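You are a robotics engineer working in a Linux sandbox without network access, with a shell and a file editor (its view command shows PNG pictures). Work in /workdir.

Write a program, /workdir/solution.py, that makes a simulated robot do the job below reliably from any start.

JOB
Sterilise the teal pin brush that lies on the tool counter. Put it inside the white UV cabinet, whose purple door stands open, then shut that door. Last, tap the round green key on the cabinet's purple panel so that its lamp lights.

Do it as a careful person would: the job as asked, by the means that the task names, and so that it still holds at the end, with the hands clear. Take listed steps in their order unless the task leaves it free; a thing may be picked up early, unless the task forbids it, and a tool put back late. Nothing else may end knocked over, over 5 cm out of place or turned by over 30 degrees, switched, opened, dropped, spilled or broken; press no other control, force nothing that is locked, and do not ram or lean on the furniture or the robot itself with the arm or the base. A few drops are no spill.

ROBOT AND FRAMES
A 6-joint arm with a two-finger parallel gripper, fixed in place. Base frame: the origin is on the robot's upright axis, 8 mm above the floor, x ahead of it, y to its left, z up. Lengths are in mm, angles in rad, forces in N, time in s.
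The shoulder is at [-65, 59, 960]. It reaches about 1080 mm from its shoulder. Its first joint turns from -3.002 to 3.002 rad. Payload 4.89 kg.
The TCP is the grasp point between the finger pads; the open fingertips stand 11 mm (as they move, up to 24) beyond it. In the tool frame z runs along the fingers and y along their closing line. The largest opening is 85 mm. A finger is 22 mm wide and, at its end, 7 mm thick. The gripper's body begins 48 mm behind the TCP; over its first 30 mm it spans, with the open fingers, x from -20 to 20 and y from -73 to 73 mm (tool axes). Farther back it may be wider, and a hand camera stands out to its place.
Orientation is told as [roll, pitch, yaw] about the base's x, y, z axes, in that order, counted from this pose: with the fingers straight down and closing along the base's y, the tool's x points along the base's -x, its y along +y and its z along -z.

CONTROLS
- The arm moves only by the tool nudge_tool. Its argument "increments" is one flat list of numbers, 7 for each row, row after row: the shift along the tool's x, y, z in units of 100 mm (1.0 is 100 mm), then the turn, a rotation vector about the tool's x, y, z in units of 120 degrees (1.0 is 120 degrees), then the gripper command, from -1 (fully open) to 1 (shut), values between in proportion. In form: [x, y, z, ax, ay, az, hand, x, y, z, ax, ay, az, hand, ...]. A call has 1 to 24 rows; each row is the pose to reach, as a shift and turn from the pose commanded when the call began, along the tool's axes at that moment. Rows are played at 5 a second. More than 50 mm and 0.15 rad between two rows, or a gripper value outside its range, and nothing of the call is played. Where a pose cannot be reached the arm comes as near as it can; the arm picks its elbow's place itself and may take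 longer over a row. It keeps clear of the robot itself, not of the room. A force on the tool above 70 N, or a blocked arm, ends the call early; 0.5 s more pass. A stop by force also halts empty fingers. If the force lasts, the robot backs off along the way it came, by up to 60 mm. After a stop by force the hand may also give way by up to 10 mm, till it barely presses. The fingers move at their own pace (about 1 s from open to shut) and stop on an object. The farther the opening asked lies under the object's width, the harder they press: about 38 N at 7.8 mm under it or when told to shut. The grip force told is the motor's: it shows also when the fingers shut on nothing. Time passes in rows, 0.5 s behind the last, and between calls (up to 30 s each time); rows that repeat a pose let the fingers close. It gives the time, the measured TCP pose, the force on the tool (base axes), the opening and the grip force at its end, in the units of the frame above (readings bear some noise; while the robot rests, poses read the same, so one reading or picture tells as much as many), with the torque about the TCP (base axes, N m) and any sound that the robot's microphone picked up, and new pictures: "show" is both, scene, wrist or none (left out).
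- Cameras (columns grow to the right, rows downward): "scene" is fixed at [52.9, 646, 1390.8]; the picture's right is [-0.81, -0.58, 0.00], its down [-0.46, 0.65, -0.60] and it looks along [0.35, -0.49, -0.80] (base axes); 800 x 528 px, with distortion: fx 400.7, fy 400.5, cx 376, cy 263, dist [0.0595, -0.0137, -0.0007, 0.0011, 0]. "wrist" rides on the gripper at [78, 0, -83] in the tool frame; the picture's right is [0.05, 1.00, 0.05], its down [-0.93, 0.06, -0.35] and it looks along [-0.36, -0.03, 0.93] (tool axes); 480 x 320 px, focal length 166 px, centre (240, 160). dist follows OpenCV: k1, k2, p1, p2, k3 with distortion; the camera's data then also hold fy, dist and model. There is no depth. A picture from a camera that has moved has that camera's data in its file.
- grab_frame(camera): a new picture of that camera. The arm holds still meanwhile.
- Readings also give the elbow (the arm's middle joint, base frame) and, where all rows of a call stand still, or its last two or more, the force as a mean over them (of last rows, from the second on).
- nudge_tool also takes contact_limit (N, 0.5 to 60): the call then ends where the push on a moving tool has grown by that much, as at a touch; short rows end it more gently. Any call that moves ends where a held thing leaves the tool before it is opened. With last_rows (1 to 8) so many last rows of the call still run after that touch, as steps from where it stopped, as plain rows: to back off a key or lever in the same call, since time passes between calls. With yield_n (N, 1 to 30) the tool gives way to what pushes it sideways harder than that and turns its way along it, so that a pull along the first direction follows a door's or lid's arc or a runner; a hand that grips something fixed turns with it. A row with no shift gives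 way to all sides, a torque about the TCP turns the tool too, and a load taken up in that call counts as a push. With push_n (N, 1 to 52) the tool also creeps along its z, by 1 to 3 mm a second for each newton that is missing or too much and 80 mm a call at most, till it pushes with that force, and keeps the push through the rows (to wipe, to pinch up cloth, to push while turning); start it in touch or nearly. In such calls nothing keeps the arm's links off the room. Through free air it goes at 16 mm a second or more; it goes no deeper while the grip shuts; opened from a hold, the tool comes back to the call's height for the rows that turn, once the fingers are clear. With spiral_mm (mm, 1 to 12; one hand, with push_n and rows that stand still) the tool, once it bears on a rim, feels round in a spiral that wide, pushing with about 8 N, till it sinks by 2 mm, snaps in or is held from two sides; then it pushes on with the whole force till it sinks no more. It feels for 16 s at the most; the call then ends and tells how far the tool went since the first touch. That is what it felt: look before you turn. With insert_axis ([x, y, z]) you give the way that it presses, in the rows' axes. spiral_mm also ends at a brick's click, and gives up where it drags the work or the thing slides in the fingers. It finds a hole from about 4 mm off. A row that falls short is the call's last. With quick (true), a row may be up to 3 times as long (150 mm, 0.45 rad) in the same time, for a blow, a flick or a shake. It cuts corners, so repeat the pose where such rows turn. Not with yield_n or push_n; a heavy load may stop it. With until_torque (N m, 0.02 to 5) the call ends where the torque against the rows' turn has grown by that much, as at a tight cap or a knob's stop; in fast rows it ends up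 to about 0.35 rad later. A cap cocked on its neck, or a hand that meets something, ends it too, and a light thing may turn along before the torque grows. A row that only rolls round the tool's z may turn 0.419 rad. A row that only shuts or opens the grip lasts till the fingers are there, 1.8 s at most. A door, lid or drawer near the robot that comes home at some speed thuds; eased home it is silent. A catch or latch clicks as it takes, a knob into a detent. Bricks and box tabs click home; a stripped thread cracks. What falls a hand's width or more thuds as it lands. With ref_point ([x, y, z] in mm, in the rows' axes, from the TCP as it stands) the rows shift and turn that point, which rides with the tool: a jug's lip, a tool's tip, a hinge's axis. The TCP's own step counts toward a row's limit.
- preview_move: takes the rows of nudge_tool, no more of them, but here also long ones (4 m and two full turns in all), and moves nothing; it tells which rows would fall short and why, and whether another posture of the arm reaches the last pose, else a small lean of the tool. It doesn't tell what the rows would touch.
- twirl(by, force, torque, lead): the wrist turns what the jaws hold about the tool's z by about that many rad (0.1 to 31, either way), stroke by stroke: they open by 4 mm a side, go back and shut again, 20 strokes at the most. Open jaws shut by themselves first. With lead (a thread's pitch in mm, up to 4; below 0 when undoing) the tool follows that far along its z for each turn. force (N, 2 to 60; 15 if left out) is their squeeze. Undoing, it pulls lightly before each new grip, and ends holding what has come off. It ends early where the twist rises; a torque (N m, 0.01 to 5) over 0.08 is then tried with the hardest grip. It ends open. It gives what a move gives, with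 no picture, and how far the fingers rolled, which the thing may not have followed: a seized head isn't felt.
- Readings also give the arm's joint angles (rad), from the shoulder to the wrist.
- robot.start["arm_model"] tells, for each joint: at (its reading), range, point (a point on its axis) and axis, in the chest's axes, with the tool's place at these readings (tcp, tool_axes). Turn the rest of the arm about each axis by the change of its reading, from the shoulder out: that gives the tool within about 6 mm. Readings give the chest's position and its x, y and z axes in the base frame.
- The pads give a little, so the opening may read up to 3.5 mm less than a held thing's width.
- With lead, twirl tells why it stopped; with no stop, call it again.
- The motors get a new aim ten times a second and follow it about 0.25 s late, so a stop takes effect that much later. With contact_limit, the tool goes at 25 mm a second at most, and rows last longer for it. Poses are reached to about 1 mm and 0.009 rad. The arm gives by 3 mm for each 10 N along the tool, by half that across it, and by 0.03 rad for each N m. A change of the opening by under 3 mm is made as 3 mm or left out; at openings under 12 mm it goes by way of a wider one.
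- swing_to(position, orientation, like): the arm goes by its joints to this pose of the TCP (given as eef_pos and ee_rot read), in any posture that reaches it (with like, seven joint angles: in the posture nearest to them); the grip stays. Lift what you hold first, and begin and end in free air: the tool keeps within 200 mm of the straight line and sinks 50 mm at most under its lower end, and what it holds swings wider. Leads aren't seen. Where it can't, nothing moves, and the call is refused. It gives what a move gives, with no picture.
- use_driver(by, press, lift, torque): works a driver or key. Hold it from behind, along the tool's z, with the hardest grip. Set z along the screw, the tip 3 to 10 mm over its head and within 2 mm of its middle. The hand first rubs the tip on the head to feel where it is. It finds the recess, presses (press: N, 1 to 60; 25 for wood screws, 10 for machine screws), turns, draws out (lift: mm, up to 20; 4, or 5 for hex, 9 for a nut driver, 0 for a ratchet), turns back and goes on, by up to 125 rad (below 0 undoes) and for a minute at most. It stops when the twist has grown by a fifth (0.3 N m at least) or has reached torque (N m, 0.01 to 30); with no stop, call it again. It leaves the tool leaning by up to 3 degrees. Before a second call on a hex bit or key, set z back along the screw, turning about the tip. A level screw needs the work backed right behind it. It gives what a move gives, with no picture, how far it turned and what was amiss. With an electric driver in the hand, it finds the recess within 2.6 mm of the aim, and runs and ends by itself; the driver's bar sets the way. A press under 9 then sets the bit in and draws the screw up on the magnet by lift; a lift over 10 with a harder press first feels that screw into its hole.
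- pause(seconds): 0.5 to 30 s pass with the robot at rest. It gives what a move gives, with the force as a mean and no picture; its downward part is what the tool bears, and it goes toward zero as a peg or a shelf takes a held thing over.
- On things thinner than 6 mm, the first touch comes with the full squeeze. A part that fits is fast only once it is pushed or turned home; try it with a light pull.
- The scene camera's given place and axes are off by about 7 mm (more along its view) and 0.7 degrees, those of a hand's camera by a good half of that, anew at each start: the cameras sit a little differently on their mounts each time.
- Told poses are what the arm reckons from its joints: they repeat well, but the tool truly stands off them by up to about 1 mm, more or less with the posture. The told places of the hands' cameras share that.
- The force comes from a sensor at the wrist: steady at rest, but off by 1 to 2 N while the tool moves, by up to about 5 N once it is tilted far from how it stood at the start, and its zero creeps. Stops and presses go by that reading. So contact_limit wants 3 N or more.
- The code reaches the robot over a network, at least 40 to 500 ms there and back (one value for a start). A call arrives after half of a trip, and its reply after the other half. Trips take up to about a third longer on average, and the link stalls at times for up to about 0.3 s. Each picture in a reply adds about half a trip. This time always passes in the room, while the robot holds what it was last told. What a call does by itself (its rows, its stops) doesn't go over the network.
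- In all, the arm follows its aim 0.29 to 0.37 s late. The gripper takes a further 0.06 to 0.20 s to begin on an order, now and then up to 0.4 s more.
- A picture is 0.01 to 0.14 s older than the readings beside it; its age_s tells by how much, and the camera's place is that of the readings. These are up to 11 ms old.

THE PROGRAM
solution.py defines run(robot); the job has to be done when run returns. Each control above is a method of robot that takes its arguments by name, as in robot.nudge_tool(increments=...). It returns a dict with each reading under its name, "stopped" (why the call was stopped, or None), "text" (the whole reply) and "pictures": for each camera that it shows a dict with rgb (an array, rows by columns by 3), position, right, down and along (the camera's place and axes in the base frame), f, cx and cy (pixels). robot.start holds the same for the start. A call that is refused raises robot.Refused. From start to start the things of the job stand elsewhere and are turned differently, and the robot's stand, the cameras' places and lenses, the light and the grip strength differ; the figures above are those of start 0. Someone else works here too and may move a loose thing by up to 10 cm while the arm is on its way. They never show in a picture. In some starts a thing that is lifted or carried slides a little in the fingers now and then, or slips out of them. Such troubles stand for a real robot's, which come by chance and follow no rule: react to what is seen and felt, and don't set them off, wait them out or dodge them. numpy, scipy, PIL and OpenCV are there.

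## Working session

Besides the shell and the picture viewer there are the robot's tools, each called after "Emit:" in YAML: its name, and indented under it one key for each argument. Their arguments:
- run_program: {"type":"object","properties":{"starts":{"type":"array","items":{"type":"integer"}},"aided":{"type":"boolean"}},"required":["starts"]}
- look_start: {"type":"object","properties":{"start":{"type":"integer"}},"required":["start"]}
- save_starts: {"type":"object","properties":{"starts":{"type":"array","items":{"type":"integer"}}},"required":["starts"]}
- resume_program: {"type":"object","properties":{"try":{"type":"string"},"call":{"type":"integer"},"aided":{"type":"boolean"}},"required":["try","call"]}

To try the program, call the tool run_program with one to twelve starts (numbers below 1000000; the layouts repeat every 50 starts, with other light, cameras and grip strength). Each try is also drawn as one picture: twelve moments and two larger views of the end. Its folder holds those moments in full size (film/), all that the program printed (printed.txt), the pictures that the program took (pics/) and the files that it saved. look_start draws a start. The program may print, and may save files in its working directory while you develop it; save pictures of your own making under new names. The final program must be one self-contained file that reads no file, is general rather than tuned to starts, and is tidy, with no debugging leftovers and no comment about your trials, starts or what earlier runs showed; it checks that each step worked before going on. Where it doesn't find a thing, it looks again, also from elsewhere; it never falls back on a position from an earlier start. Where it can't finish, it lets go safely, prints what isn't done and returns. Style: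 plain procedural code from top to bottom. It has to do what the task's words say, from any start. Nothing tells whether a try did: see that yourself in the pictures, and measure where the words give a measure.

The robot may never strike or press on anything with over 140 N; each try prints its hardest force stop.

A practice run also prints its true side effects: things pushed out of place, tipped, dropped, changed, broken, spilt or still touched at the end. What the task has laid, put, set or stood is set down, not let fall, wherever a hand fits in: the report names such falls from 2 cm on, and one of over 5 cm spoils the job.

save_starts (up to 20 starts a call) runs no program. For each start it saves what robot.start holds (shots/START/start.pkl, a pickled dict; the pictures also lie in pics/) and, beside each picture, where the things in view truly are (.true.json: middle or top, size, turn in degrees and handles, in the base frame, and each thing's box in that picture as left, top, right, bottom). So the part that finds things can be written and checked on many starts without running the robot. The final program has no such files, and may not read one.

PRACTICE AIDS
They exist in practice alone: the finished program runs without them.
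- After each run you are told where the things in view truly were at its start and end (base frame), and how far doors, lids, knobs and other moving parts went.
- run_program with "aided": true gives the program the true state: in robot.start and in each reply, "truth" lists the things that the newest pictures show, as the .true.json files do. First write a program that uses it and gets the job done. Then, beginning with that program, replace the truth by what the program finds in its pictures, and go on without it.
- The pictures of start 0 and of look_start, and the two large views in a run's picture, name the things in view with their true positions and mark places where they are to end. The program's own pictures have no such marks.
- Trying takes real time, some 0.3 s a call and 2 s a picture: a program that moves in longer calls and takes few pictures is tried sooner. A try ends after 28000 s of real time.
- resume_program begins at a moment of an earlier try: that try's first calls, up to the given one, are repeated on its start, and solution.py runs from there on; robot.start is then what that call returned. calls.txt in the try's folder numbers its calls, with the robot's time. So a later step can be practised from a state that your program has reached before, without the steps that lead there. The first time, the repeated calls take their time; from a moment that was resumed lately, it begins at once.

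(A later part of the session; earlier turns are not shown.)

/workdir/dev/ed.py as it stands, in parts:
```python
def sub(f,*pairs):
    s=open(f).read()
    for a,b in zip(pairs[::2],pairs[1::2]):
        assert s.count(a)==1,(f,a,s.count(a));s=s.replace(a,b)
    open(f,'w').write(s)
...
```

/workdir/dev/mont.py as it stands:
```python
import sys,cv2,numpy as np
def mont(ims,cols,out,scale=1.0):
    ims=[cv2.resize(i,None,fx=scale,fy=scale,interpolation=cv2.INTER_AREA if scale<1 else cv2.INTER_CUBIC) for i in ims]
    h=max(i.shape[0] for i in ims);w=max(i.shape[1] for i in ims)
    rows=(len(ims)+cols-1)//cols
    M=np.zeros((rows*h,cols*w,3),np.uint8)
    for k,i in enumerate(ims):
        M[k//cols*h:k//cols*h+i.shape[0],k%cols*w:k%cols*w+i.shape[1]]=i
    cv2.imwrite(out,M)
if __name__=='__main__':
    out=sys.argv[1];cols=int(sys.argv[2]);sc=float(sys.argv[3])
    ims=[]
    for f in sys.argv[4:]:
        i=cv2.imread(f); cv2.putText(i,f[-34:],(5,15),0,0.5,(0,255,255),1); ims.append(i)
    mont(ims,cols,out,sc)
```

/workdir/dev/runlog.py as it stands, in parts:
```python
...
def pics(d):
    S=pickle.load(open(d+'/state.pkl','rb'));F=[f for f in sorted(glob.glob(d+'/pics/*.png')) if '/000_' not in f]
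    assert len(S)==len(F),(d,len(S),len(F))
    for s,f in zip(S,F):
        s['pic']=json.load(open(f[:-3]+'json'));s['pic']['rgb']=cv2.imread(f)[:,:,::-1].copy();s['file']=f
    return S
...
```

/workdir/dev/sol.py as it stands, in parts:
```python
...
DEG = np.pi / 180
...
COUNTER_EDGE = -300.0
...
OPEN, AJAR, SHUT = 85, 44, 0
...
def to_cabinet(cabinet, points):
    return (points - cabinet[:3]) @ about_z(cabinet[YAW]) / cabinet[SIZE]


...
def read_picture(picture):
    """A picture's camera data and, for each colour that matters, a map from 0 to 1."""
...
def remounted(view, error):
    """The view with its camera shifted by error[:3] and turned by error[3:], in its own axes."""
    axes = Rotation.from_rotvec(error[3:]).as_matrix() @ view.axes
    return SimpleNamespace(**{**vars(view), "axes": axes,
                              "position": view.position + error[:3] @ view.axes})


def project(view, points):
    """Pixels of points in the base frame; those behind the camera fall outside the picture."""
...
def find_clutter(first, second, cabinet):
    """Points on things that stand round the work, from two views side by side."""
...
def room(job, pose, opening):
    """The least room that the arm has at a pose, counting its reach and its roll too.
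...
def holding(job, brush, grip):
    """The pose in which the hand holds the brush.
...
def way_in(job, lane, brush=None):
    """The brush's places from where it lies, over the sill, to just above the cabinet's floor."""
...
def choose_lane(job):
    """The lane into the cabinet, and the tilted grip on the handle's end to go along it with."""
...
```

```bash
cd /workdir && cat src/d_brush.py src/e_arm.py
```

```text
# ---------------------------------------------------------------- finding the brush and clutter

def on_brush(brush, size, points):
    """Base-frame places of points on a brush [x, y, z of its feet, heading], or on many."""
    brush = np.asarray(brush)[..., None, :]
    c, s = np.cos(brush[..., 3]), np.sin(brush[..., 3])
    x, y, z = size * np.asarray(points, float).T
    return brush[..., :3] + np.stack([c * x - s * y, s * x + c * y, z + 0 * c], axis=-1)


def along_handle(xs, ys):
    """Points on the round handle's upper side, or beside it level with its rising axis."""
    points = grid(xs, ys, [19.0])
    points[:, 2] += 0.07 * points[:, 0] + np.sqrt(np.maximum(10 ** 2 - points[:, 1] ** 2, 0))
    return points


def brush_score(view, brushes, size):
    """How well each brush matches the teal head, neck and cap and the black sleeve (0 to 1)."""
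    head = grid([39, 51, 64, 77, 89], np.linspace(-37, 37, 5), [28])
    neck = along_handle([-2, 6, 14, 22, 30], [-7, 0, 7])
    cap = along_handle([-91, -87], [-6, 0, 6])
    sleeve = along_handle(np.linspace(-78, -13, 7), [-8, 0, 8])
    beside_sleeve = along_handle(np.linspace(-78, -13, 7), [-15, 15])
    beside_teal = np.vstack([grid([42, 64, 86], [-47, 47], [28]),
                             grid([28, 100], [-34, -22, 22, 34], [28]),
                             along_handle([-88, 2, 14], [-15, 15]), [[-99, 0, 6]]])

    def seen(colour, points):
        return share(view, colour, on_brush(brushes, size, points))

    return (0.25 * seen(view.teal, head) + 0.3 * seen(view.teal, neck) + 0.15 * seen(view.teal, cap)
            + 0.3 * seen(view.dark, sleeve) - 0.1 * seen(view.dark, beside_sleeve)
            - 0.35 * seen(view.teal, beside_teal) - 0.35 * seen(view.teal, sleeve))


def climb(score, best, steps):
    """Improve best by ever smaller steps along its axes and their diagonals."""
    moves = np.unique(np.array(list(product((-1, 0, 1), repeat=len(best)))) * steps, axis=0)
    for scale in np.repeat([1, 0.5, 0.25, 0.12], 4):
        tried = best + scale * moves
        best = tried[score(tried).argmax()]
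    return best


def find_brush(view, cabinet):
    """The brush, on the counter or in the cabinet, as [x, y, z of its feet, heading], or None."""
    size = cabinet[SIZE]

    def resting(places):
        brushes = np.insert(places, 2, 0.0, axis=-1)
        depth = to_cabinet(cabinet, brushes[..., :3])[..., 0]
        brushes[..., 2] = cabinet[2] + size * np.interp(depth, [-85, 0, 100], [COUNTER, 2, FLOOR])
        across = np.cos(brushes[..., 3] - cabinet[YAW]) * 93 + depth < FRONT
        brushes[..., 2] = np.where(across, cabinet[2] + size * COUNTER, brushes[..., 2])
        return brushes

    def score(places):
        return brush_score(view, resting(places), size)

    found = []
    for pixel in blobs(view.teal, 12)[:8]:
        spot = at_height(view, pixel, cabinet[2] + 22 * size)
        guesses = np.array([[spot[0] - back * np.cos(heading), spot[1] - back * np.sin(heading),
                             heading]
                            for back in (-88, 15, 45, 60) for heading in np.arange(0, 360, 6) * DEG])
        found.append(climb(score, guesses[score(guesses).argmax()], [5, 5, 4 * DEG]))
    best = max(found, key=score, default=None)
    return None if best is None or score(best) < 0.5 else resting(best)


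def find_clutter(first, second, cabinet):
    """Points on things that stand round the work, from two views side by side."""
    left, right = sorted((first, second), key=lambda view: view.position @ first.axes[0])
    baseline = right.position - left.position
    across = baseline / np.linalg.norm(baseline)
    down = np.cross(left.axes[2], across)
    down /= np.linalg.norm(down)
    axes = np.array([across, down, np.cross(across, down)])
    shifts = 80
    rows, columns = np.mgrid[:left.rgb.shape[0], -shifts:left.rgb.shape[1]]
    ways = np.dstack([(np.dstack([columns, rows]) - left.centre) / left.focus, np.ones(rows.shape)])
    ways = ways @ axes
    pair = [cv2.remap(view.rgb, project(view, view.position + 1000 * ways).astype(np.float32), None,
                      cv2.INTER_LINEAR, borderMode=cv2.BORDER_REPLICATE).astype(np.uint8)
            for view in (left, right)]
    matcher = cv2.StereoSGBM_create(0, shifts, 5, 600, 2400, disp12MaxDiff=1, uniquenessRatio=15,
                                    speckleWindowSize=200, speckleRange=1,
                                    mode=cv2.STEREO_SGBM_MODE_HH)
    shift = matcher.compute(*pair) / 16
    grey = pair[0].mean(axis=2)
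    sure = (shift > 8) & (np.abs(cv2.Sobel(grey, cv2.CV_64F, 1, 0)) > 25)
    sure &= cv2.erode((shift > 8).astype(np.uint8), np.ones((3, 3))) > 0
    depth = left.focus[0] * np.linalg.norm(baseline) / shift[sure]
    points = left.position + ways[sure] * depth[:, None]
    x, y, z = to_cabinet(cabinet, points).T
    beyond_door = swung(np.c_[x, y, z], -cabinet[DOOR])[:, 0] < -60
    outside_swing = (np.hypot(x, y) > 335) | beyond_door & (y > 0)
    points = points[outside_swing & (x < -25) & (x > -330) & (z > 55) & (z < 310)]
    cells, counts = np.unique(np.round(points / 14), axis=0, return_counts=True)
    return 14 * cells[counts >= 3]


# ---------------------------------------------------------------- poses and the room they leave

def tool_axes(pose):
    """The tool's axes as columns. A pose is [x, y, z, lean about x, lean about y, yaw]."""
    return Rotation.from_rotvec([*pose[3:5], 0]).as_matrix() @ about_z(pose[5]) @ FINGERS_DOWN


def posture(pose):
    """The arm at a pose.

    Gives its links as balls [x, y, z, radius], its wrist's roll, and what it has to spare before
    it is stretched out, folded up or too near the mast.
    """
    across, _, along = tool_axes(pose).T
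    wrist = pose[:3] - 242 * along
    x, y, _ = wrist - ARM_ROOT
    radius = np.hypot(x, y)
    outward, sideways, _ = about_z(np.arctan2(y, x) - np.arcsin(134 / max(radius, 134))).T
    link = np.cross(along, sideways)
    link /= np.linalg.norm(link)
    bend = wrist - 100 * link
    reach = bend - 127 * sideways - ARM_ROOT
    span = np.linalg.norm(reach)
    lean = (np.arctan2(reach @ outward, reach[2])
            - np.arccos(np.clip((425 ** 2 + span ** 2 - 392 ** 2) / (2 * 425 * span), -1, 1)))
    elbow = ARM_ROOT + 425 * (np.sin(lean) * outward + np.cos(lean) * UP)
    forearm = np.linspace(ARM_ROOT + reach, elbow, 11)[[0, 2, 3, 10]]
    joints = np.c_[[pose[:3] - 115 * along, wrist, bend, *forearm, elbow + 138 * sideways,
                    ARM_ROOT + 138 * sideways], [38, 50, 52, 54, 52, 36, 46, 60, 66]]
    balls = np.linspace(joints[:-1], joints[1:], 7).reshape(-1, 4)
    to_mast = np.minimum(np.linalg.norm(balls[:, :2] - MAST, axis=1) - 40,
                         np.linalg.norm(balls[:, :3] - MAST_HEAD, axis=1) - 80) - balls[:, 3]
    return SimpleNamespace(balls=balls,
                           roll=np.arctan2(np.cross(across, link) @ along, -across @ link),
                           spare=min(805 - span, span - 200, radius - 165, 2 * to_mast.min()))


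def make_pose(position, yaw, tilt=0.0, towards=0.0):
    """The fingers tilted from straight down towards a heading.

    The yaw is wound as the wrist has to roll, so that no way between two poses crosses its limit.
    """
    pose = np.r_[position, tilt * np.sin(towards), -tilt * np.cos(towards), yaw]
    wound = np.arctan2(position[1], position[0]) - posture(pose).roll
    pose[5] = wound + wrap(yaw - wound)
    return pose


def cabinet_pose(cabinet, point, yaw=0.0, tilt=0.0, towards=0.0):
    return make_pose(to_base(cabinet, point), cabinet[YAW] + yaw, tilt, cabinet[YAW] + towards)


def shifted(pose, shift):
    return pose + np.r_[shift, 0, 0, 0]


def within_reach(pose):
    """The pose, shifted on its level as little as the arm needs to be at ease there."""
    shifts = grid(range(-300, 301, 20), range(-300, 301, 20), [0])
    for shift in shifts[np.argsort(np.linalg.norm(shifts, axis=1))]:
        if posture(shifted(pose, shift)).spare > 20:
            return shifted(pose, shift)
    return pose


def in_steps(poses, step=40, turn=0.12):
    """The way from the first pose through the others, in steps no longer than these."""
    path = []
    for start, end in zip(poses, poses[1:]):
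        change = end - start
        count = int(max(np.linalg.norm(change[:3]) / step, np.linalg.norm(change[3:]) / turn)) + 1
        path.extend(np.linspace(start, end, count + 1)[1:])
    return path


def cabinet_gaps(cabinet, points):
    """How far each point is from the cabinet's walls, its door and the door's handle."""
    local = to_cabinet(cabinet, points)
    to_door = swung(local, -cabinet[DOOR])
    beyond = np.array([np.maximum(low - at, at - high) for at, (low, high)
                       in [(local, wall) for wall in WALLS] + [(to_door, LEAF), (to_door, HANDLE)]])
    return cabinet[SIZE] * np.linalg.norm(np.maximum(beyond, 0), axis=-1).min(axis=0)


def room(job, pose, opening):
    """The least room that the arm has at a pose, counting its reach and its roll too.

    Shut fingertips are left out, since they are there to touch things. Clutter is known only
    roughly, so it counts less, but from farther off.
    """
    arm = posture(pose)
    hand = [[-42, 0, -92, 17], [-42, 0, -113, 17], [85, 0, -95, 21]]
    for side in (-1, 1):
        hand += [[0, side * 50, -65, 22], [0, side * (opening / 2 + 16), -32, 16]]
        if opening > SHUT:
            hand.append([0, side * (opening / 2 + 2), 2, 12])
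    hand = np.array(hand)
    centres = np.vstack([pose[:3] + hand[:, :3] @ tool_axes(pose).T, arm.balls[:, :3]])
    radii = np.r_[hand[:, 3], arm.balls[:, 3]]
    x, _, z = to_cabinet(job.cabinet, centres).T
    to_counter = job.cabinet[SIZE] * np.maximum(z - COUNTER, COUNTER_EDGE - x)
    to_clutter = np.hypot(cdist(centres[:, :2], job.clutter[:, :2]),
                          np.maximum(centres[:, 2:] - job.clutter[:, 2], 0)).min(axis=1, initial=999)
    return min((cabinet_gaps(job.cabinet, centres) - radii).min(), (to_counter - radii).min(),
               (to_clutter - radii).min() / 4 + 5, arm.spare, 200 * (3 - abs(arm.roll)))


# ---------------------------------------------------------------- moving

def tool_pose(job):
    """The measured pose."""
    axes = Rotation.from_euler("xyz", job.now["ee_rot"]).as_matrix() @ FINGERS_DOWN
    x, y, z = axes[:, 2]
    position = np.array(job.now["eef_pos"], float)
    tilt, towards = np.arctan2(np.hypot(x, y), -z), np.arctan2(y, x)
    cos, sin, _ = axes[:, 0] @ tool_axes(make_pose(position, 0, tilt, towards))
    return make_pose(position, np.arctan2(-sin, cos), tilt, towards)


def as_rows(job, poses, opening):
    here = tool_pose(job)
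    axes = tool_axes(here)
    rows = []
    for pose in poses:
        turn = Rotation.from_matrix(tool_axes(pose) @ axes.T).as_rotvec()
        if turn[2] * (pose[5] - here[5]) < -1:  # more than half a turn
            turn *= 1 - 2 * np.pi / np.linalg.norm(turn)
        rows += [(pose[:3] - here[:3]) @ axes / 100, turn @ axes / (120 * DEG),
                 [1 - 2 * opening / OPEN]]
    return np.concatenate(rows).tolist()


def play(job, poses, opening, **limits):
    """One call with a row for each pose; tells whether it got to the last one."""
    job.now = job.robot.nudge_tool(increments=as_rows(job, poses, opening), **limits)
    job.clicked |= "heard: click" in job.now["text"]
    return not job.now["stopped"] and np.linalg.norm(job.now["eef_pos"] - poses[-1][:3]) < 9


def move(job, goals, opening, step=40, **limits):
    """Go straight from goal to goal; tells whether nothing stopped the arm."""
    path = in_steps([tool_pose(job), *goals], step)
    return all(play(job, path[i:i + 24], opening, **limits) for i in range(0, len(path), 24))


def set_fingers(job, opening):
    play(job, [tool_pose(job)] * 5, opening)


def move_freely(job, goals, opening):
    """A move on which nothing is to be met; tells whether the arm got there."""
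    arrived = move(job, goals, opening)
    if job.now["stopped"]:
        raise Unfinished("the arm met something on its way")
    return arrived


def fly_over(job, pose):
    """Rise high up, drawing in from what may hang above, and cross to over a pose."""
    here = tool_pose(job)
    rise = max(HIGH_UP, here[2], pose[2]) - here[2]
    inward = -here[:3] * [1, 1, 0] / np.hypot(*here[:2])
    way = in_steps([here, shifted(here, rise / 2 * UP), shifted(here, rise * (UP + inward / 3)),
                    shifted(pose, (here[2] + rise - pose[2]) * UP)], 75, 0.35)
    move_freely(job, [within_reach(step) for step in [here, *way]], OPEN)


def travel(job, goal, opening):
    """Go through free air to a pose: straight, or by a detour where that leaves more room."""
    here = tool_pose(job)
    routes = [[goal]]
    for height in (150, 250, 350):
        hub = np.r_[to_base(job.cabinet, [-140, -180, height]), (here[3:] + goal[3:]) / 2]
        rise, sink = (within_reach(shifted(end, max(hub[2] - end[2], 0) * UP)) for end in (here, goal))
        routes += [[rise, sink, goal], [rise, within_reach(hub), sink, goal]]

    def cost(route):
        return sum(1 + max(AMPLE - room(job, pose, opening), 0) ** 2 / 10
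                   for pose in in_steps([here, *route], 25))

    return move_freely(job, min(routes, key=cost), opening)


def in_reach(job, path):
    """Whether the robot says that it can go to the path's first pose and along it."""
    poses = [*np.linspace(tool_pose(job), path[0], 4)[1:], *path[1:-1:len(path) // 20 + 1], path[-1]]
    reply = job.robot.preview_move(increments=as_rows(job, poses, AJAR))
    return "would fall short" not in reply["text"]


def choose(job, options, path_of, opening, least=0):
    """The option whose path leaves most room for its cost, or None where none has the least room.

    options holds pairs of a cost and an option.
    """
    best, best_score = None, -np.inf
    for cost, option in sorted(options, key=lambda pair: pair[0]):
        if AMPLE - cost <= best_score:
            break
        path = path_of(*option)
        left = min(AMPLE, *(room(job, pose, opening) for pose in path))
        if left > least and left - cost > best_score and in_reach(job, path):
            best, best_score = option, left - cost
    return best
```

```bash
cd /workdir && cat src/f_job.py; cat dev/build.sh dev/tail.py dev/sum.sh
```

```text
# ---------------------------------------------------------------- looking round

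def take_picture(job, camera):
    return read_picture(job.robot.grab_frame(camera=camera)["pictures"][camera])


def look(job, vantage=None):
    """The hand camera's view from a vantage, or from where it is."""
    if vantage is not None:
        travel(job, within_reach(cabinet_pose(job.cabinet, *vantage)), OPEN)
    return remounted(take_picture(job, "wrist"), job.mount)


def look_twice(job, vantage):
    """Two views side by side."""
    first = look(job, vantage)
    across = first.axes[0] * [45, 45, 0]
    beside = [shifted(tool_pose(job), side * across) for side in (-1, 1)]
    move_freely(job, [max(beside, key=lambda pose: posture(pose).spare)], OPEN)
    return [first, look(job)]


def measure_cabinet(job, rough):
    """Close in on the cabinet's rough place, and measure it and what stands round it.

    Tells whether that worked.
    """
    job.mount = np.zeros(6)
    fly_over(job, cabinet_pose(rough, *FROM_AFAR))
    job.cabinet = spot_cabinet(look(job))
    if job.cabinet is None:
        return False
    above = look_twice(job, OVERVIEW)
    job.cabinet = spot_cabinet(above[0], otherwise=job.cabinet)
    right = look_twice(job, FROM_RIGHT)
    views = [above[0], *right, look(job, FROM_LEFT), look(job, FROM_FRONT)]
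    leeway = np.r_[50, 50, 50, 0.1, 0.1, 0.2, 3, 3, 6, [0.4 * DEG] * 3]
    job.cabinet, job.mount = fit_cabinet(views, job.cabinet, leeway)
    if job.cabinet is None:
        return False
    job.clutter = np.vstack([find_clutter(*(remounted(view, job.mount) for view in pair), job.cabinet)
                             for pair in (above, right)])
    return True


def survey(job):
    """Find and measure the cabinet. Where no camera shows it, the raised hand looks round."""
    lookouts = [make_pose(about_z(bearing) @ [520, 0, HIGH_UP], bearing + turn, 15 * DEG, bearing + turn)
                for turn, bearing in product((0, 0.8, -0.8), (0, -0.55, -1.1, 0.6, 1.2))]
    for lookout in [None, *lookouts]:
        if lookout is not None:
            fly_over(job, lookout)
        for camera in ("scene", "wrist"):
            rough = spot_cabinet(take_picture(job, camera))
            if rough is not None and measure_cabinet(job, rough):
                return
    raise Unfinished("the UV cabinet was not found")


def overlook(job):
    """Look from above and bring the places of the cabinet and its door up to date."""
    view = look(job, OVERVIEW)
    leeway = np.r_[5, 5, 1e-3, 0.02, 1e-6, 0.2, [1e-6] * 6]
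    cabinet, _ = fit_cabinet([view], job.cabinet, leeway)
    if cabinet is None:
        survey(job)
        return look(job, OVERVIEW)
    job.cabinet = cabinet
    return view


def locate_brush(job):
    """Find the brush from above; if it isn't seen or is in the cabinet's shade, from elsewhere."""
    brush = find_brush(overlook(job), job.cabinet)
    if brush is not None and brush_depths(job, brush).max() < FRONT + 30:
        return brush
    for vantage in (INTO_CABINET, FROM_FRONT, FROM_RIGHT, FROM_LEFT):
        brush = find_brush(look(job, vantage), job.cabinet)
        if brush is not None:
            return brush
    raise Unfinished("the brush was not found")


# ---------------------------------------------------------------- the brush

def brush_outline(job, brush):
    return on_brush(brush, job.cabinet[SIZE], np.vstack([grid([-93], [-10, 10], [20]),
                                                         grid([35, 93], [-41, 41], [20])]))


def brush_depths(job, brush):
    return to_cabinet(job.cabinet, brush_outline(job, brush))[:, 0]


def holding(job, brush, grip):
    """The pose in which the hand holds the brush.

    A grip is the place along the handle, and the tool's yaw, tilt and way of tilt on the brush.
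    """
    along, yaw, tilt, towards = grip
    position = on_brush(brush, job.cabinet[SIZE], [[along, 0, 0]])[0] + 27 * UP
    return make_pose(position, brush[3] + yaw, tilt, brush[3] + towards)


def in_lane(job, lane, depth, height):
    """The brush head first on a lane into the cabinet, given by its y at the front and heading."""
    y, heading = lane
    point = about_z(heading) @ [depth, 0, height] + [FRONT, y, 0]
    return np.r_[to_base(job.cabinet, point), job.cabinet[YAW] + heading]


def way_in(job, lane, brush=None):
    """The brush's places from where it lies, over the sill, to just above the cabinet's floor."""
    depth = 93 + (17 + 10 * abs(np.sin(lane[1]))) / np.cos(lane[1])
    entry, sill, end = (in_lane(job, lane, *place) for place
                        in [(-135, FLOOR + 12), (-30, FLOOR + 12), (depth, FLOOR + 6)])
    if brush is None:
        brush = in_lane(job, lane, -135, COUNTER)
    brush = np.r_[brush[:3], end[3] + wrap(brush[3] - end[3])]
    lifted = np.r_[brush[:2], entry[2], brush[3]]
    if brush_depths(job, brush).max() > FRONT:
        return [brush, *np.linspace(lifted, end, 5)]
    return [brush, *np.linspace(lifted, entry, 4), *np.linspace(sill, end, 4)]


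def way_round(brush, goal, extra_turn):
    """The brush's places as it is lifted, taken to the goal and turned there."""
    turn = wrap(goal[3] - brush[3]) + extra_turn
    lift = np.array([0, 0, 14, 0])
    arrived = np.r_[goal[:3], brush[3]] + lift
    turned = arrived + [0, 0, 0, turn]
    return [brush, brush + lift, *np.linspace(arrived, turned, int(abs(turn) / 0.22) + 2),
            turned - lift / 2]


def choose_lane(job):
    """The lane into the cabinet, and the tilted grip on the handle's end to go along it with."""
    options = []
    for y, heading, tilt in product(range(-212, -91, 30), range(-30, 31, 10), (45, 38, 52)):
        lane = y, heading * DEG
        way = np.array(way_in(job, lane))
        if (cabinet_gaps(job.cabinet, brush_outline(job, way)).min() > 15
                and cabinet_gaps(job.cabinet, way[0, :3]) > 115 * job.cabinet[SIZE]):
            cost = abs(y + 152) / 100 + abs(heading) / 25 + abs(tilt - 45) / 5
            options.append((cost, (lane, (-66, 0, tilt * DEG, 0))))
    chosen = choose(job, options,
                    lambda lane, grip: [holding(job, at, grip) for at in way_in(job, lane)], AJAR)
    if chosen is None:
        raise Unfinished("the hand has no free way into the cabinet")
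    return chosen


def plan_carry(job, brush):
    """A grip and a way for the brush: into the cabinet, or first to lie head first before it."""
    lane, end_grip = choose_lane(job)
    staged = in_lane(job, lane, -135, COUNTER)
    askew = abs(wrap(brush[3] - staged[3]))
    ready = (brush_depths(job, brush).max() > FRONT
             or np.linalg.norm(brush[:2] - staged[:2]) < 25 and askew < 10 * DEG)

    def path_of(grip, way):
        return [holding(job, at, grip) for at in way]

    direct = end_grip, way_in(job, lane, brush)
    if askew < 40 * DEG and choose(job, [(0, direct)], path_of, AJAR, 0 if ready else AMPLE - 3):
        return direct
    leans = [(0, 0), *product([15], range(0, 360, 45)), *product([30, 45], (0, 180))]
    options = [(abs(along + 18) / 30 + yaw / 900 + tilt / 15 + min(abs(extra) / 20, 1.5),
                ((along, yaw * DEG, tilt * DEG, towards * DEG), way_round(brush, staged, extra * DEG)))
               for along, yaw, (tilt, towards), extra
               in product((-18, 10, -45, -70), (0, 180), leans, (0, -25, 25, -360, 360))]
    chosen = choose(job, options, path_of, AJAR)
    if chosen is None:
        raise Unfinished("the hand has no room to take the brush")
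    return chosen


def standoff(job, pose):
    """A pose above a grasp, drawn back from the cabinet where the grasp is near or in it."""
    back = np.clip(to_cabinet(job.cabinet, pose[:3])[0] + 130, 0, 180)
    return shifted(pose, 80 * UP - back * tool_axes(pose)[:, 2] * [1, 1, 0])


def holds_handle(job):
    return 14 < job.now["width"] < 29


def take_brush(job, grasp):
    """Feel down to the surface astride the handle and shut the fingers; tells if they hold it."""
    if not move(job, [shifted(grasp, 8 * UP)], AJAR, contact_limit=5):
        return False
    if not move(job, [shifted(grasp, -14 * UP)], AJAR, step=3, contact_limit=4):
        grasp = shifted(grasp, (job.now["eef_pos"][2] + 4.5 - grasp[2]) * UP)
    move(job, [grasp], AJAR)
    set_fingers(job, SHUT)
    return holds_handle(job)


def let_go(job):
    """Lower what the hand holds till it rests, open the fingers and draw back."""
    if holds_handle(job):
        move(job, [shifted(tool_pose(job), -35 * UP)], SHUT, step=2.5, contact_limit=4)
    set_fingers(job, AJAR)
    move(job, [standoff(job, tool_pose(job))], AJAR, step=20)


def put_brush_inside(job):
    """Carry the brush till it is seen to lie wholly inside, wherever it slips or is moved to."""
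    for _ in range(14):
        brush = locate_brush(job)
        if brush_depths(job, brush).min() > FRONT + 7:
            return
        grip, way = plan_carry(job, brush)
        grasp = holding(job, brush, grip)
        above = standoff(job, grasp)
        if not (travel(job, above, AJAR) and move(job, [(above + grasp) / 2], AJAR, contact_limit=5)):
            continue
        seen = find_brush(look(job), job.cabinet)
        if seen is None or np.abs(brush_outline(job, seen) - brush_outline(job, brush)).max() > 14:
            continue
        grasp = holding(job, seen, grip)
        if take_brush(job, grasp):
            felt = (job.now["eef_pos"][2] - grasp[2]) * UP
            move(job, [shifted(holding(job, at, grip), felt) for at in way[1:]], SHUT, step=20,
                 contact_limit=7)
        let_go(job)
    raise Unfinished("the brush could not be brought in")


# ---------------------------------------------------------------- the door and the key

def push_door(job, force):
    """Swing the door home with the fingertips behind its upper edge, pressing with that force."""
    angle = max(job.cabinet[DOOR], 0)

    def behind(radius, yaw, angle, gap):
        return cabinet_pose(job.cabinet, swung([-gap, -radius, 194], angle), yaw)

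    options = [(abs(radius - 235) / 40 + abs(yaw) / 90, (radius, yaw * DEG))
               for radius, yaw in product((235, 200, 165), range(-90, 91, 30))]
    chosen = choose(job, options, lambda *option: [behind(*option, at, 28)
                                                   for at in np.linspace(angle, 0, 9)], SHUT)
    if chosen is None:
        raise Unfinished("the hand has no room behind the door")
    start = behind(*chosen, angle, 30)
    travel(job, shifted(start, 55 * UP), AJAR)
    set_fingers(job, SHUT)
    arc = [behind(*chosen, at, 11) for at in np.linspace(angle, min(angle, 4 * DEG), 12)]
    if move(job, [start], SHUT, contact_limit=5) and move(job, arc, SHUT, contact_limit=force + 1):
        move(job, [behind(*chosen, 0, -2)], SHUT, step=2.5, contact_limit=force)
    x, y, _ = to_cabinet(job.cabinet, tool_pose(job)[:3])
    job.cabinet[DOOR] = np.clip(np.arctan2(-x, -y) - 10 / chosen[0], 0, angle)
    away = behind(*chosen, job.cabinet[DOOR], 30)
    move(job, [shifted(away, 10 * UP), shifted(away, 60 * UP)], SHUT)


def shut_door(job):
    """Push till the door is seen shut and its catch has clicked or has had a firmer push."""
    job.clicked = False
    overlook(job)
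    for force in (4, 8, 13, 20):
        push_door(job, force)
        overlook(job)
        if job.cabinet[DOOR] < 1.5 * DEG and (job.clicked or force > 10):
            return
    raise Unfinished("the door did not stay shut")


def tap_key(job, force):
    """Press the key straight in with the fingertips' edge, up to that force, and draw back."""
    inward = about_z(job.cabinet[YAW])[:, 0]

    def at_key(tilt, towards, roll, depth):
        pose = cabinet_pose(job.cabinet, KEY, towards + roll, tilt, towards)
        axes = tool_axes(pose)
        return shifted(pose, depth * inward - axes @ (np.clip(5 * inward @ axes, -1, 1) * [11, 7, 24]))

    options = [(abs(tilt - 42) / 10 + abs(towards) / 30 + abs(roll) / 40,
                (tilt * DEG, towards * DEG, roll * DEG))
               for tilt, towards, roll in product((24, 30, 36, 42, 50, 60), range(-45, 46, 15),
                                                  range(-60, 61, 30))]
    chosen = choose(job, options, lambda *option: [at_key(*option, depth) for depth in (-35, 6)], SHUT)
    if chosen is None:
        raise Unfinished("the hand has no room before the key")
    travel(job, shifted(at_key(*chosen, -35), 20 * UP), AJAR)
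    set_fingers(job, SHUT)
    if move(job, [at_key(*chosen, -12)], SHUT, contact_limit=5):
        press = [at_key(*chosen, depth) for depth in [*range(-10, 15, 2), -10]]
        play(job, press, SHUT, contact_limit=force, last_rows=1)
    move(job, [shifted(at_key(*chosen, -35), 20 * UP)], SHUT)


def door_glow(job, view):
    leaf = grid([LEAF[0, 0]], np.linspace(-240, -60, 10), np.linspace(30, 150, 7))
    return share(view, view.blueness, to_base(job.cabinet, leaf))


def light_lamp(job):
    """Tap the key till the lamp's glow shows through the door."""
    unlit = door_glow(job, look(job, OVERVIEW))
    for force in (6, 10, 16):
        tap_key(job, force)
        if door_glow(job, look(job, OVERVIEW)) > 1.4 * unlit:
            return
        shut_door(job)
    raise Unfinished("the lamp did not light")


def run(robot):
    job = SimpleNamespace(robot=robot, now=robot.start, clicked=False, cabinet=None,
                          mount=np.zeros(6), clutter=np.zeros((0, 3)))
    to_do = ["put the brush inside", "shut the door", "light the lamp"]
    try:
        survey(job)
        for step in (put_brush_inside, shut_door, light_lamp):
            step(job)
            to_do.pop(0)
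        print("Done: the brush is inside, the door is shut and the lamp is lit.")
    except (Unfinished, robot.Refused) as reason:
        print(f"Not done: {', '.join(to_do)} ({reason}).")
        if holds_handle(job):
            let_go(job)
cd /workdir; cat src/[a-f]_*.py > dev/sol.py
if [ "$1" = clean ]; then cp dev/sol.py solution.py; else cat dev/sol.py dev/tail.py $2 > solution.py; fi


# ================= development harness
import inspect, pickle, time
np.set_printoptions(precision=1, suppress=True, linewidth=250)
_out = open("tell.txt", "w", buffering=1); _S = SimpleNamespace(job=None, n=0, log=[])
def _say(*a): print(*a, file=_out)
def _who(): return ">".join([f.function for f in inspect.stack(0) if f.function in _names][::-1][-2:])
_names = "survey measure_cabinet look_twice overlook locate_brush put_brush_inside take_brush let_go push_door shut_door tap_key light_lamp travel fly_over set_fingers look".split()
def _L(p): return np.array(p) if _S.job is None or _S.job.cabinet is None else to_cabinet(_S.job.cabinet, np.array(p, float))
class _Robot:
    def __init__(s, r): s.r = r
    def __getattr__(s, k): return getattr(s.r, k)
    def grab_frame(s, **k):
        r = s.r.grab_frame(**k); _S.n += 1; j = _S.job
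        _S.log.append(dict(n=_S.n, cam=k["camera"], who=_who(), cabinet=None if j.cabinet is None else j.cabinet.copy(), mount=j.mount, clutter=j.clutter, truth=r.get("truth")))
        pickle.dump(_S.log, open("state.pkl", "wb")); _say(_S.n, "PIC", k["camera"], _who()); return r
    def preview_move(s, **k):
        r = s.r.preview_move(**k); _S.n += 1; _say(_S.n, "preview", str({a: b for a, b in r.items() if b and a != "truth"})[:260]); return r
    def nudge_tool(s, **k):
        p = tool_pose(_S.job); aim = p[:3] + tool_axes(p) @ k["increments"][-7:-4] * 100
        r = s.r.nudge_tool(**k); _S.n += 1
        extra = [l[:110] for l in r["text"].split("\n") if l.split(":")[0] not in ("clock","eef_pos","ee_rot","wrist_force","ft_torque","width","finger_force","joint angles","elbow","chest position","chest axes","joints allow a turn about the tool's z of","mean force")]
        _say(_S.n, "t%.0f" % r["clock"], _who(), _L(r["eef_pos"]), "miss %.0f" % np.linalg.norm(aim - r["eef_pos"]), "F%.0f" % np.linalg.norm(r["wrist_force"]), "w", r["width"], "STOP" if r["stopped"] else "", *extra)
        return r
def _wrap(name, tell):
    f = globals()[name]
    def g(*a, **k):
        t = time.process_time(); r = f(*a, **k); _say("   ", name, tell(r, *a), "%.1fs" % (time.process_time() - t)); return r
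    globals()[name] = g
_cab = lambda c: None if c is None else "%s yaw %.1f size %.3f door %.1f" % (c[:3], c[3] / DEG, c[4], c[5] / DEG)
_wrap("spot_cabinet", lambda r, *a: _cab(r))
_wrap("fit_cabinet", lambda r, *a: (_cab(r[0]), None if r[1] is None else str(r[1][:3]) + str(r[1][3:] / DEG)))
_wrap("find_brush", lambda r, v, c: None if r is None else "%s h %.0f score %.2f" % (_L(r[:3]), wrap(r[3] - c[3]) / DEG, brush_score(v, r, c[4])))
_wrap("find_clutter", lambda r, *a: "%d right %d" % (len(r), np.sum(_L(r)[:, 1] < 0)))
_wrap("door_glow", lambda r, *a: r)
_wrap("choose", lambda r, job, o, path_of, opening, *a: None if r is None else "%s room %.0f" % ([np.round(x, 2).tolist() for x in r if not isinstance(x, list)], min(room(job, p, opening) for p in path_of(*r))))
_survey = survey
def survey(job): _S.job = job; return _survey(job)
_run = run
def run(robot): _run(_Robot(robot))
for d in "$@"; do echo "== $d"; grep -E "spot|STOP|reach,|fall short|None|glow|touch in|clutter|find_brush" $d/tell.txt | sed 's/stopped in row \([0-9]*\): the force on the tool changed.*/force r\1/; s/put_brush_inside/pbi/; s/ [0-9.]*s$//; s/^ *//; s/  */ /g; s/find_brush/br/; s/spot_cabinet/spot/; s/size 0.960 //' | cut -c1-150 | tr '\n' '|'; echo; done
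```

```bash
cd /workdir && cat dev/t7.py dev/runlog.py dev/ed.py; ls runs; cat runs/012_start79/tell.txt | cut -c1-200
```

```text
import sys
from sol import *
from runlog import *
from mont import mont
ims=[]
for d in sys.argv[1:]:
    S=pics(d);L=[s for s in S if s['who'].startswith('overlook')][0];cab=L['cabinet'];print(d,S[-1]['pic']['f'])
    for s in [s for s in S if s['who'].startswith('look_twice')]:
        im=s['pic']['rgb'][:,:,::-1].copy();v=remounted(read_picture(s['pic']),L['mount'])
        for p in project(v,L['clutter']): cv2.circle(im,tuple(p.round().astype(int).tolist()),1,(0,0,255),-1)
        ims.append(im)
    im=np.zeros((320,480,3),np.uint8);P=to_cabinet(cab,L['clutter'])
    for x,y,z in P[np.argsort(P[:,2])]: cv2.circle(im,(int(200-y/2),int(10-x/2)),2,(int(255-z*.8),128,int(z*.8)),-1)
    cv2.rectangle(im,(200,0),(400,4),(255,255,255));cv2.circle(im,(200+187,10+113),15,(255,255,255));ims+=[im,im*0]
    print(P[P[:,1]<0].round().astype(int).tolist())
mont(ims,3,'dev/m1.png',1)
import pickle,glob,json,cv2,numpy as np
def pics(d):
    S=pickle.load(open(d+'/state.pkl','rb'));F=[f for f in sorted(glob.glob(d+'/pics/*.png')) if '/000_' not in f]
    assert len(S)==len(F),(d,len(S),len(F))
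    for s,f in zip(S,F):
        s['pic']=json.load(open(f[:-3]+'json'));s['pic']['rgb']=cv2.imread(f)[:,:,::-1].copy();s['file']=f
    return S
def true_cab(d):
    from geo import load,frame
    s,T=load(int(d.split('start')[1])%50);o,R,sc,a=frame(T);return np.r_[o,a,sc,np.radians(T['uv cabinet door']['now'])]
def sub(f,*pairs):
    s=open(f).read()
    for a,b in zip(pairs[::2],pairs[1::2]):
        assert s.count(a)==1,(f,a,s.count(a));s=s.replace(a,b)
    open(f,'w').write(s)
def redef(f,name,text):
    import re
    s=open(f).read();i=s.index('def '+name+'(');j=s.find('\n\n\n',i);j=len(s)-1 if j<0 else j
    open(f,'w').write(s[:i]+text.strip('\n')+s[j:])
003_start0
004_start2
005_start12
005_start15
005_start18
005_start19
005_start22
005_start24
005_start27
005_start4
006_start15
006_start19
006_start27
006_start29
006_start79
006_start9
007_start0
007_start12
007_start2
007_start29
008_start3
009_start11
009_start14
009_start15
009_start27
009_start29
009_start79
012_start14
012_start161
012_start179
012_start66
012_start79
012_start85
1 PIC scene survey>survey
    spot_cabinet [ 407.1 -605.6  759.9] yaw -48.0 size 0.960 door 0.0 0.2s
2 t6 measure_cabinet>fly_over [ 115.9 -616.8 1289.8] miss 1 F1 w 85.1 
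3 PIC wrist measure_cabinet>look
    spot_cabinet [ 390.6 -520.2  916.8] yaw -44.0 size 0.960 door 110.0 0.2s
4 t8 look>travel [-130.4 -219.7  345.5] miss 1 F1 w 85.1 
5 PIC wrist look_twice>look
6 t10 measure_cabinet>look_twice [-132.3 -267.   345.5] miss 0 F0 w 85.1 
7 PIC wrist look_twice>look
    spot_cabinet [ 405.7 -535.8  919.2] yaw -48.0 size 0.960 door 110.0 0.2s
8 t13 look>travel [-159.6 -299.7  329.5] miss 1 F1 w 85.1 
9 PIC wrist look_twice>look
10 t15 measure_cabinet>look_twice [-116.7 -314.3  329.5] miss 1 F1 w 85.1 
11 PIC wrist look_twice>look
12 t21 look>travel [-150.2 -169.4  319.9] miss 1 F0 w 85.1 
13 PIC wrist measure_cabinet>look
14 t24 look>travel [-109.5 -200.   229.5] miss 1 F2 w 85.1 
15 PIC wrist measure_cabinet>look
    fit_cabinet ('[ 408.2 -506.2  921.9] yaw -45.7 size 1.016 door 98.5', '[ 3.5 -0.5 -2.6][0.4 0.2 0.3]') 0.4s
    find_clutter 35 right 35 0.1s
    find_clutter 54 right 31 0.1s
16 t27 look>travel [-130.3 -220.6  344.4] miss 1 F1 w 85.1 
17 PIC wrist overlook>look
    fit_cabinet ('[ 407.7 -505.5  921.9] yaw -45.5 size 1.016 door 98.4', '[0. 0. 0.][0. 0. 0.]') 0.1s
    find_brush [-147.3 -103.1   -4.4] h -44 score 0.94 0.1s
    choose None 0.2s
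```

```bash
cd /workdir && ls runs/012_start79/pics; cat > dev/t8.py <<'EOF'
import sys
from sol import *
from runlog import *
from mont import mont
ims=[]
for d in sys.argv[1:]:
    S=pics(d);L=[s for s in S if s['who'].startswith('overlook')][0];cab=L['cabinet']
    V=[s for s in S if s['who'].startswith('look_twice')]
    for k in range(0,len(V),2):
        vs=[remounted(read_picture(s['pic']),L['mount']) for s in V[k:k+2]]
        C=find_clutter(*vs,cab)
        for s,v in zip(V[k:k+2],vs):
            im=s['pic']['rgb'][:,:,::-1].copy()
            for p in project(v,C): cv2.circle(im,tuple(p.round().astype(int).tolist()),2,(0,0,255),-1)
            ims.append(im)
        P=to_cabinet(cab,C)
        print(d,k,len(P),P[P[:,1]<0].round().astype(int).tolist())
mont(ims,4,'dev/m1.png',1)
EOF
python3 dev/t8.py runs/012_start79
```

```text
000_scene.json
000_scene.png
000_wrist.json
000_wrist.png
001_scene.json
001_scene.png
004_wrist.json
004_wrist.png
006_wrist.json
006_wrist.png
008_wrist.json
008_wrist.png
011_wrist.json
011_wrist.png
013_wrist.json
013_wrist.png
016_wrist.json
016_wrist.png
018_wrist.json
018_wrist.png
021_wrist.json
021_wrist.png
runs/012_start79 0 35 [[-222, -383, 195], [-222, -383, 209], [-203, -383, 195], [-213, -373, 167], [-213, -373, 195], [-213, -373, 209], [-222, -363, 181], [-222, -363, 195], [-222, -363, 209], [-232, -354, 126], [-232, -354, 181], [-232, -354, 195], [-232, -354, 209], [-242, -344, 71], [-242, -344, 126], [-203, -363, 181], [-203, -363, 195], [-213, -353, 85], [-213, -353, 140], [-213, -353, 181], [-213, -353, 195], [-223, -344, 71], [-223, -344, 85], [-223, -344, 126], [-223, -344, 140], [-223, -344, 181], [-233, -334, 71], [-233, -334, 85], [-233, -334, 126], [-233, -334, 140], [-203, -344, 85], [-203, -344, 140], [-203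, -344, 154], [-213, -334, 85], [-213, -334, 140]]
runs/012_start79 2 54 [[-232, -412, 57], [-222, -402, 140], [-202, -402, 57], [-202, -402, 71], [-212, -392, 140], [-212, -392, 181], [-222, -383, 181], [-222, -383, 195], [-203, -383, 57], [-203, -383, 167], [-203, -383, 181], [-213, -373, 167], [-213, -373, 181], [-213, -373, 195], [-232, -354, 140], [-242, -344, 140], [-252, -334, 278], [-262, -325, 278], [-193, -373, 57], [-203, -363, 181], [-213, -353, 181], [-213, -353, 195], [-223, -344, 140], [-332, -180, 223], [-312, -179, 223], [-322, -170, 223], [-313, -160, 209], [-313, -160, 223], [-323, -150, 209], [-332, -141, 195], [-323, -131, 195]]
```

View /workdir/dev/m1.png

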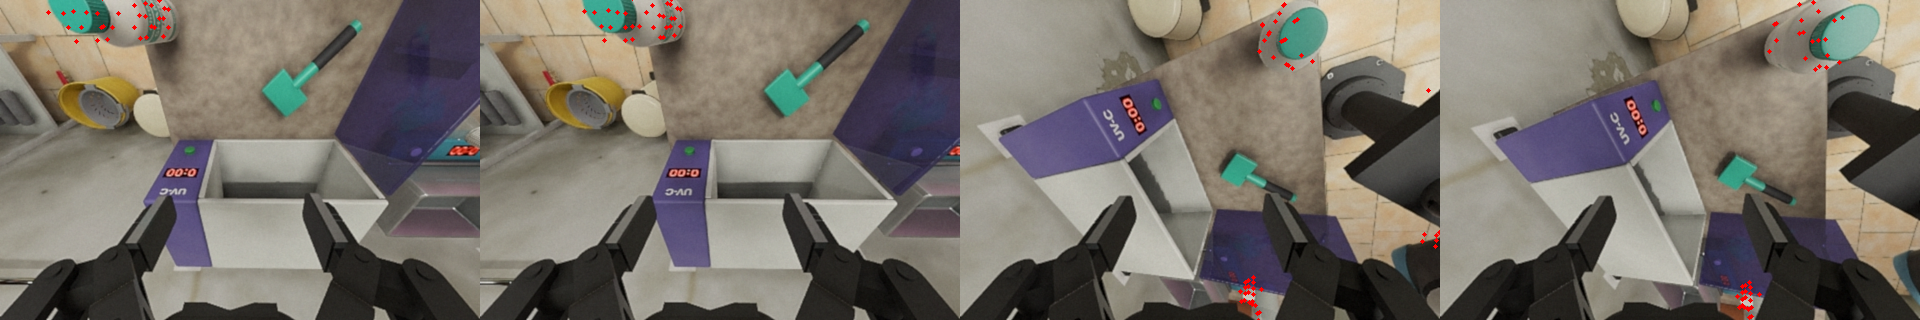

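```bash
cd /workdir && python3 - <<'EOF'
import sys; sys.path.insert(0,'dev')
from ed import *
sub('src/d_brush.py',
'''    points = left.position + ways[sure] * depth[:, None]
''','''    points = (left.position + ways[sure] * depth[:, None])[depth > 140]
    for view in (left, right):
        points = points[np.all(np.abs(project(view, points) - view.centre) < view.centre - 3, axis=1)]
''',
'(x > -330)','(x > COUNTER_EDGE + 10)')
EOF
sh dev/build.sh; for d in runs/009_* runs/012_*; do python3 dev/t8.py $d | cut -c1-400; done
```

```text
runs/009_start11 0 0 []
runs/009_start11 2 0 []
runs/009_start15 0 17 []
runs/009_start15 2 51 []
runs/009_start27 0 0 []
runs/009_start27 2 31 []
runs/009_start29 0 12 [[-205, -384, 208], [-215, -374, 194], [-215, -374, 208], [-205, -364, 180], [-205, -364, 194], [-215, -354, 138], [-215, -354, 180], [-215, -354, 194], [-205, -345, 124], [-205, -345, 138], [-205, -345, 180], [-215, -335, 138]]
runs/009_start29 2 23 [[-215, -394, 138], [-225, -384, 166], [-225, -384, 180], [-225, -384, 194], [-205, -384, 138], [-205, -384, 166], [-215, -374, 166], [-215, -374, 180], [-215, -374, 194], [-215, -374, 208], [-195, -374, 55], [-195, -374, 68], [-205, -364, 68], [-205, -364, 166], [-205, -364, 180], [-205, -364, 194], [-215, -354, 180], [-215, -354, 194], [-196, -354, 55], [-196, -354, 68]]
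runs/012_start14 0 0 []
runs/012_start14 2 0 []
runs/012_start161 0 0 []
runs/012_start161 2 1 []
runs/012_start179 0 18 []
runs/012_start179 2 25 []
runs/012_start66 0 14 []
runs/012_start66 2 2 []
runs/012_start79 0 31 [[-222, -383, 195], [-222, -383, 209], [-203, -383, 195], [-213, -373, 167], [-213, -373, 195], [-213, -373, 209], [-222, -363, 181], [-222, -363, 195], [-232, -354, 126], [-232, -354, 181], [-242, -344, 71], [-203, -363, 181], [-203, -363, 195], [-213, -353, 85], [-213, -353, 140], [-213, -353, 181], [-213, -353, 195], [-223, -344, 71], [-223, -344, 85], [-223, -344, 126], [
runs/012_start79 2 41 [[-232, -412, 57], [-222, -402, 140], [-202, -402, 57], [-202, -402, 71], [-212, -392, 140], [-212, -392, 181], [-222, -383, 181], [-222, -383, 195], [-203, -383, 57], [-203, -383, 167], [-203, -383, 181], [-213, -373, 167], [-213, -373, 181], [-213, -373, 195], [-232, -354, 140], [-242, -344, 140], [-193, -373, 57], [-203, -363, 181], [-213, -353, 181], [-213, -353, 195], [-
runs/012_start85 0 0 []
runs/012_start85 2 0 []Traceback (most recent call last):
  File "/workdir/dev/t8.py", line 7, in <module>
    S=pics(d);L=[s for s in S if s['who'].startswith('overlook')][0];cab=L['cabinet']
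                ~~~~~~~~~~~~~~~~~~~~~~~~~~~~~~~~~~~~~~~~~~~~~~~~~^^^
IndexError: list index out of range
Traceback (most recent call last):
  File "/workdir/dev/t8.py", line 7, in <module>
    S=pics(d);L=[s for s in S if s['who'].startswith('overlook')][0];cab=L['cabinet']
                ~~~~~~~~~~~~~~~~~~~~~~~~~~~~~~~~~~~~~~~~~~~~~~~~~^^^
IndexError: list index out of range
```

```bash
cd /workdir && cat dev/t4.py; cat > dev/t9.py <<'EOF'
import sys,time
import sol
from sol import *
from runlog import *
sol.in_reach=lambda *a:True
for d in sys.argv[1:]:
    S=pics(d);L=[s for s in S if s['who'].startswith('overlook')][0];cab=L['cabinet']
    V=[s for s in S if s['who'].startswith('look_twice')]
    C=np.vstack([find_clutter(*[remounted(read_picture(s['pic']),L['mount']) for s in V[k:k+2]],cab) for k in range(0,len(V),2)])
    job=SimpleNamespace(cabinet=cab,clutter=C)
    try:
        lane,grip=choose_lane(job);print(d,lane[0],lane[1]/DEG,grip[2]/DEG,min(room(job,holding(job,at,grip),AJAR) for at in way_in(job,lane)))
    except Unfinished as e: print(d,e)
EOF
python3 dev/t9.py runs/012_start79 runs/009_start29
```

```text
from geo import load,frame
import time,sys
import sol
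from sol import *
np.set_printoptions(precision=2)
old=sol.choose;rec=[]
class Stop(Exception): pass
def ch(job,options,path_of,opening,least=0):
    t=time.time();c=old(job,options,path_of,opening,least)
    rec.append((c,None if c is None else min(room(job,p,opening) for p in path_of(*c)),time.time()-t));return c
sol.choose=ch
def stop(*a): raise Stop
sol.travel=stop;sol.in_reach=lambda *a:True
for i in range(36):
    s,T=load(i);o,R,sc,a=frame(T);true=np.r_[o,a,sc,T['uv cabinet door']['now']*DEG]
    job=SimpleNamespace(now=s,cabinet=true,clutter=np.zeros((0,3)))
    if i==29: job.clutter=to_base(true,[[-227+31*np.cos(t),-375+31*np.sin(t),200] for t in np.arange(0,6.3,.4)])
    p=tool_pose(job);A=posture(p)
    e=[np.abs(tool_axes(p)-Rotation.from_euler('xyz',s['ee_rot']).as_matrix()@FINGERS_DOWN).max(),A.roll-s['joint angles'][6],A.spare]
    b=T['pin brush'];brush=np.r_[b['centre'][:2],o[2]+COUNTER*sc,b['yaw']*DEG]
    out=[f'{i} chk {e[0]:.0e} {e[1]:.2f} {e[2]:.0f}']
    try:
        rec.clear();g,w=plan_carry(job,brush);(l,gg),r,t=rec[0]
        out.append('lane %d %.0f %.0f r%.0f %.1fs'%(l[0],l[1]/DEG,gg[2]/DEG,r,t))
        out.append('grip %d %.0f %.0f %.0f turn %.0f r%.0f %.1fs'%(g[0],g[1]/DEG,g[2]/DEG,g[3]/DEG,(w[-1][3]-w[0][3])/DEG,*rec[-1][1:]))
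    except Unfinished as x: out.append(str(x))
    for f in(push_door,tap_key):
        try: f(job,4)
        except Stop: out.append('%s r%.0f'%(np.array(rec[-1][0]),rec[-1][1]))
        except Unfinished as x: out.append(str(x))
        job.cabinet[5]=0
    out.append(str([round(np.linalg.norm(within_reach(cabinet_pose(true,*v))-cabinet_pose(true,*v))) for v in(OVERVIEW,FROM_RIGHT,FROM_LEFT,FROM_FRONT,INTO_CABINET)]))
    print(' | '.join(out))
runs/012_start79 -152 -10.0 38.0 10.975026587287672
runs/009_start29 -152 -10.0 38.0 10.8192891963091
```

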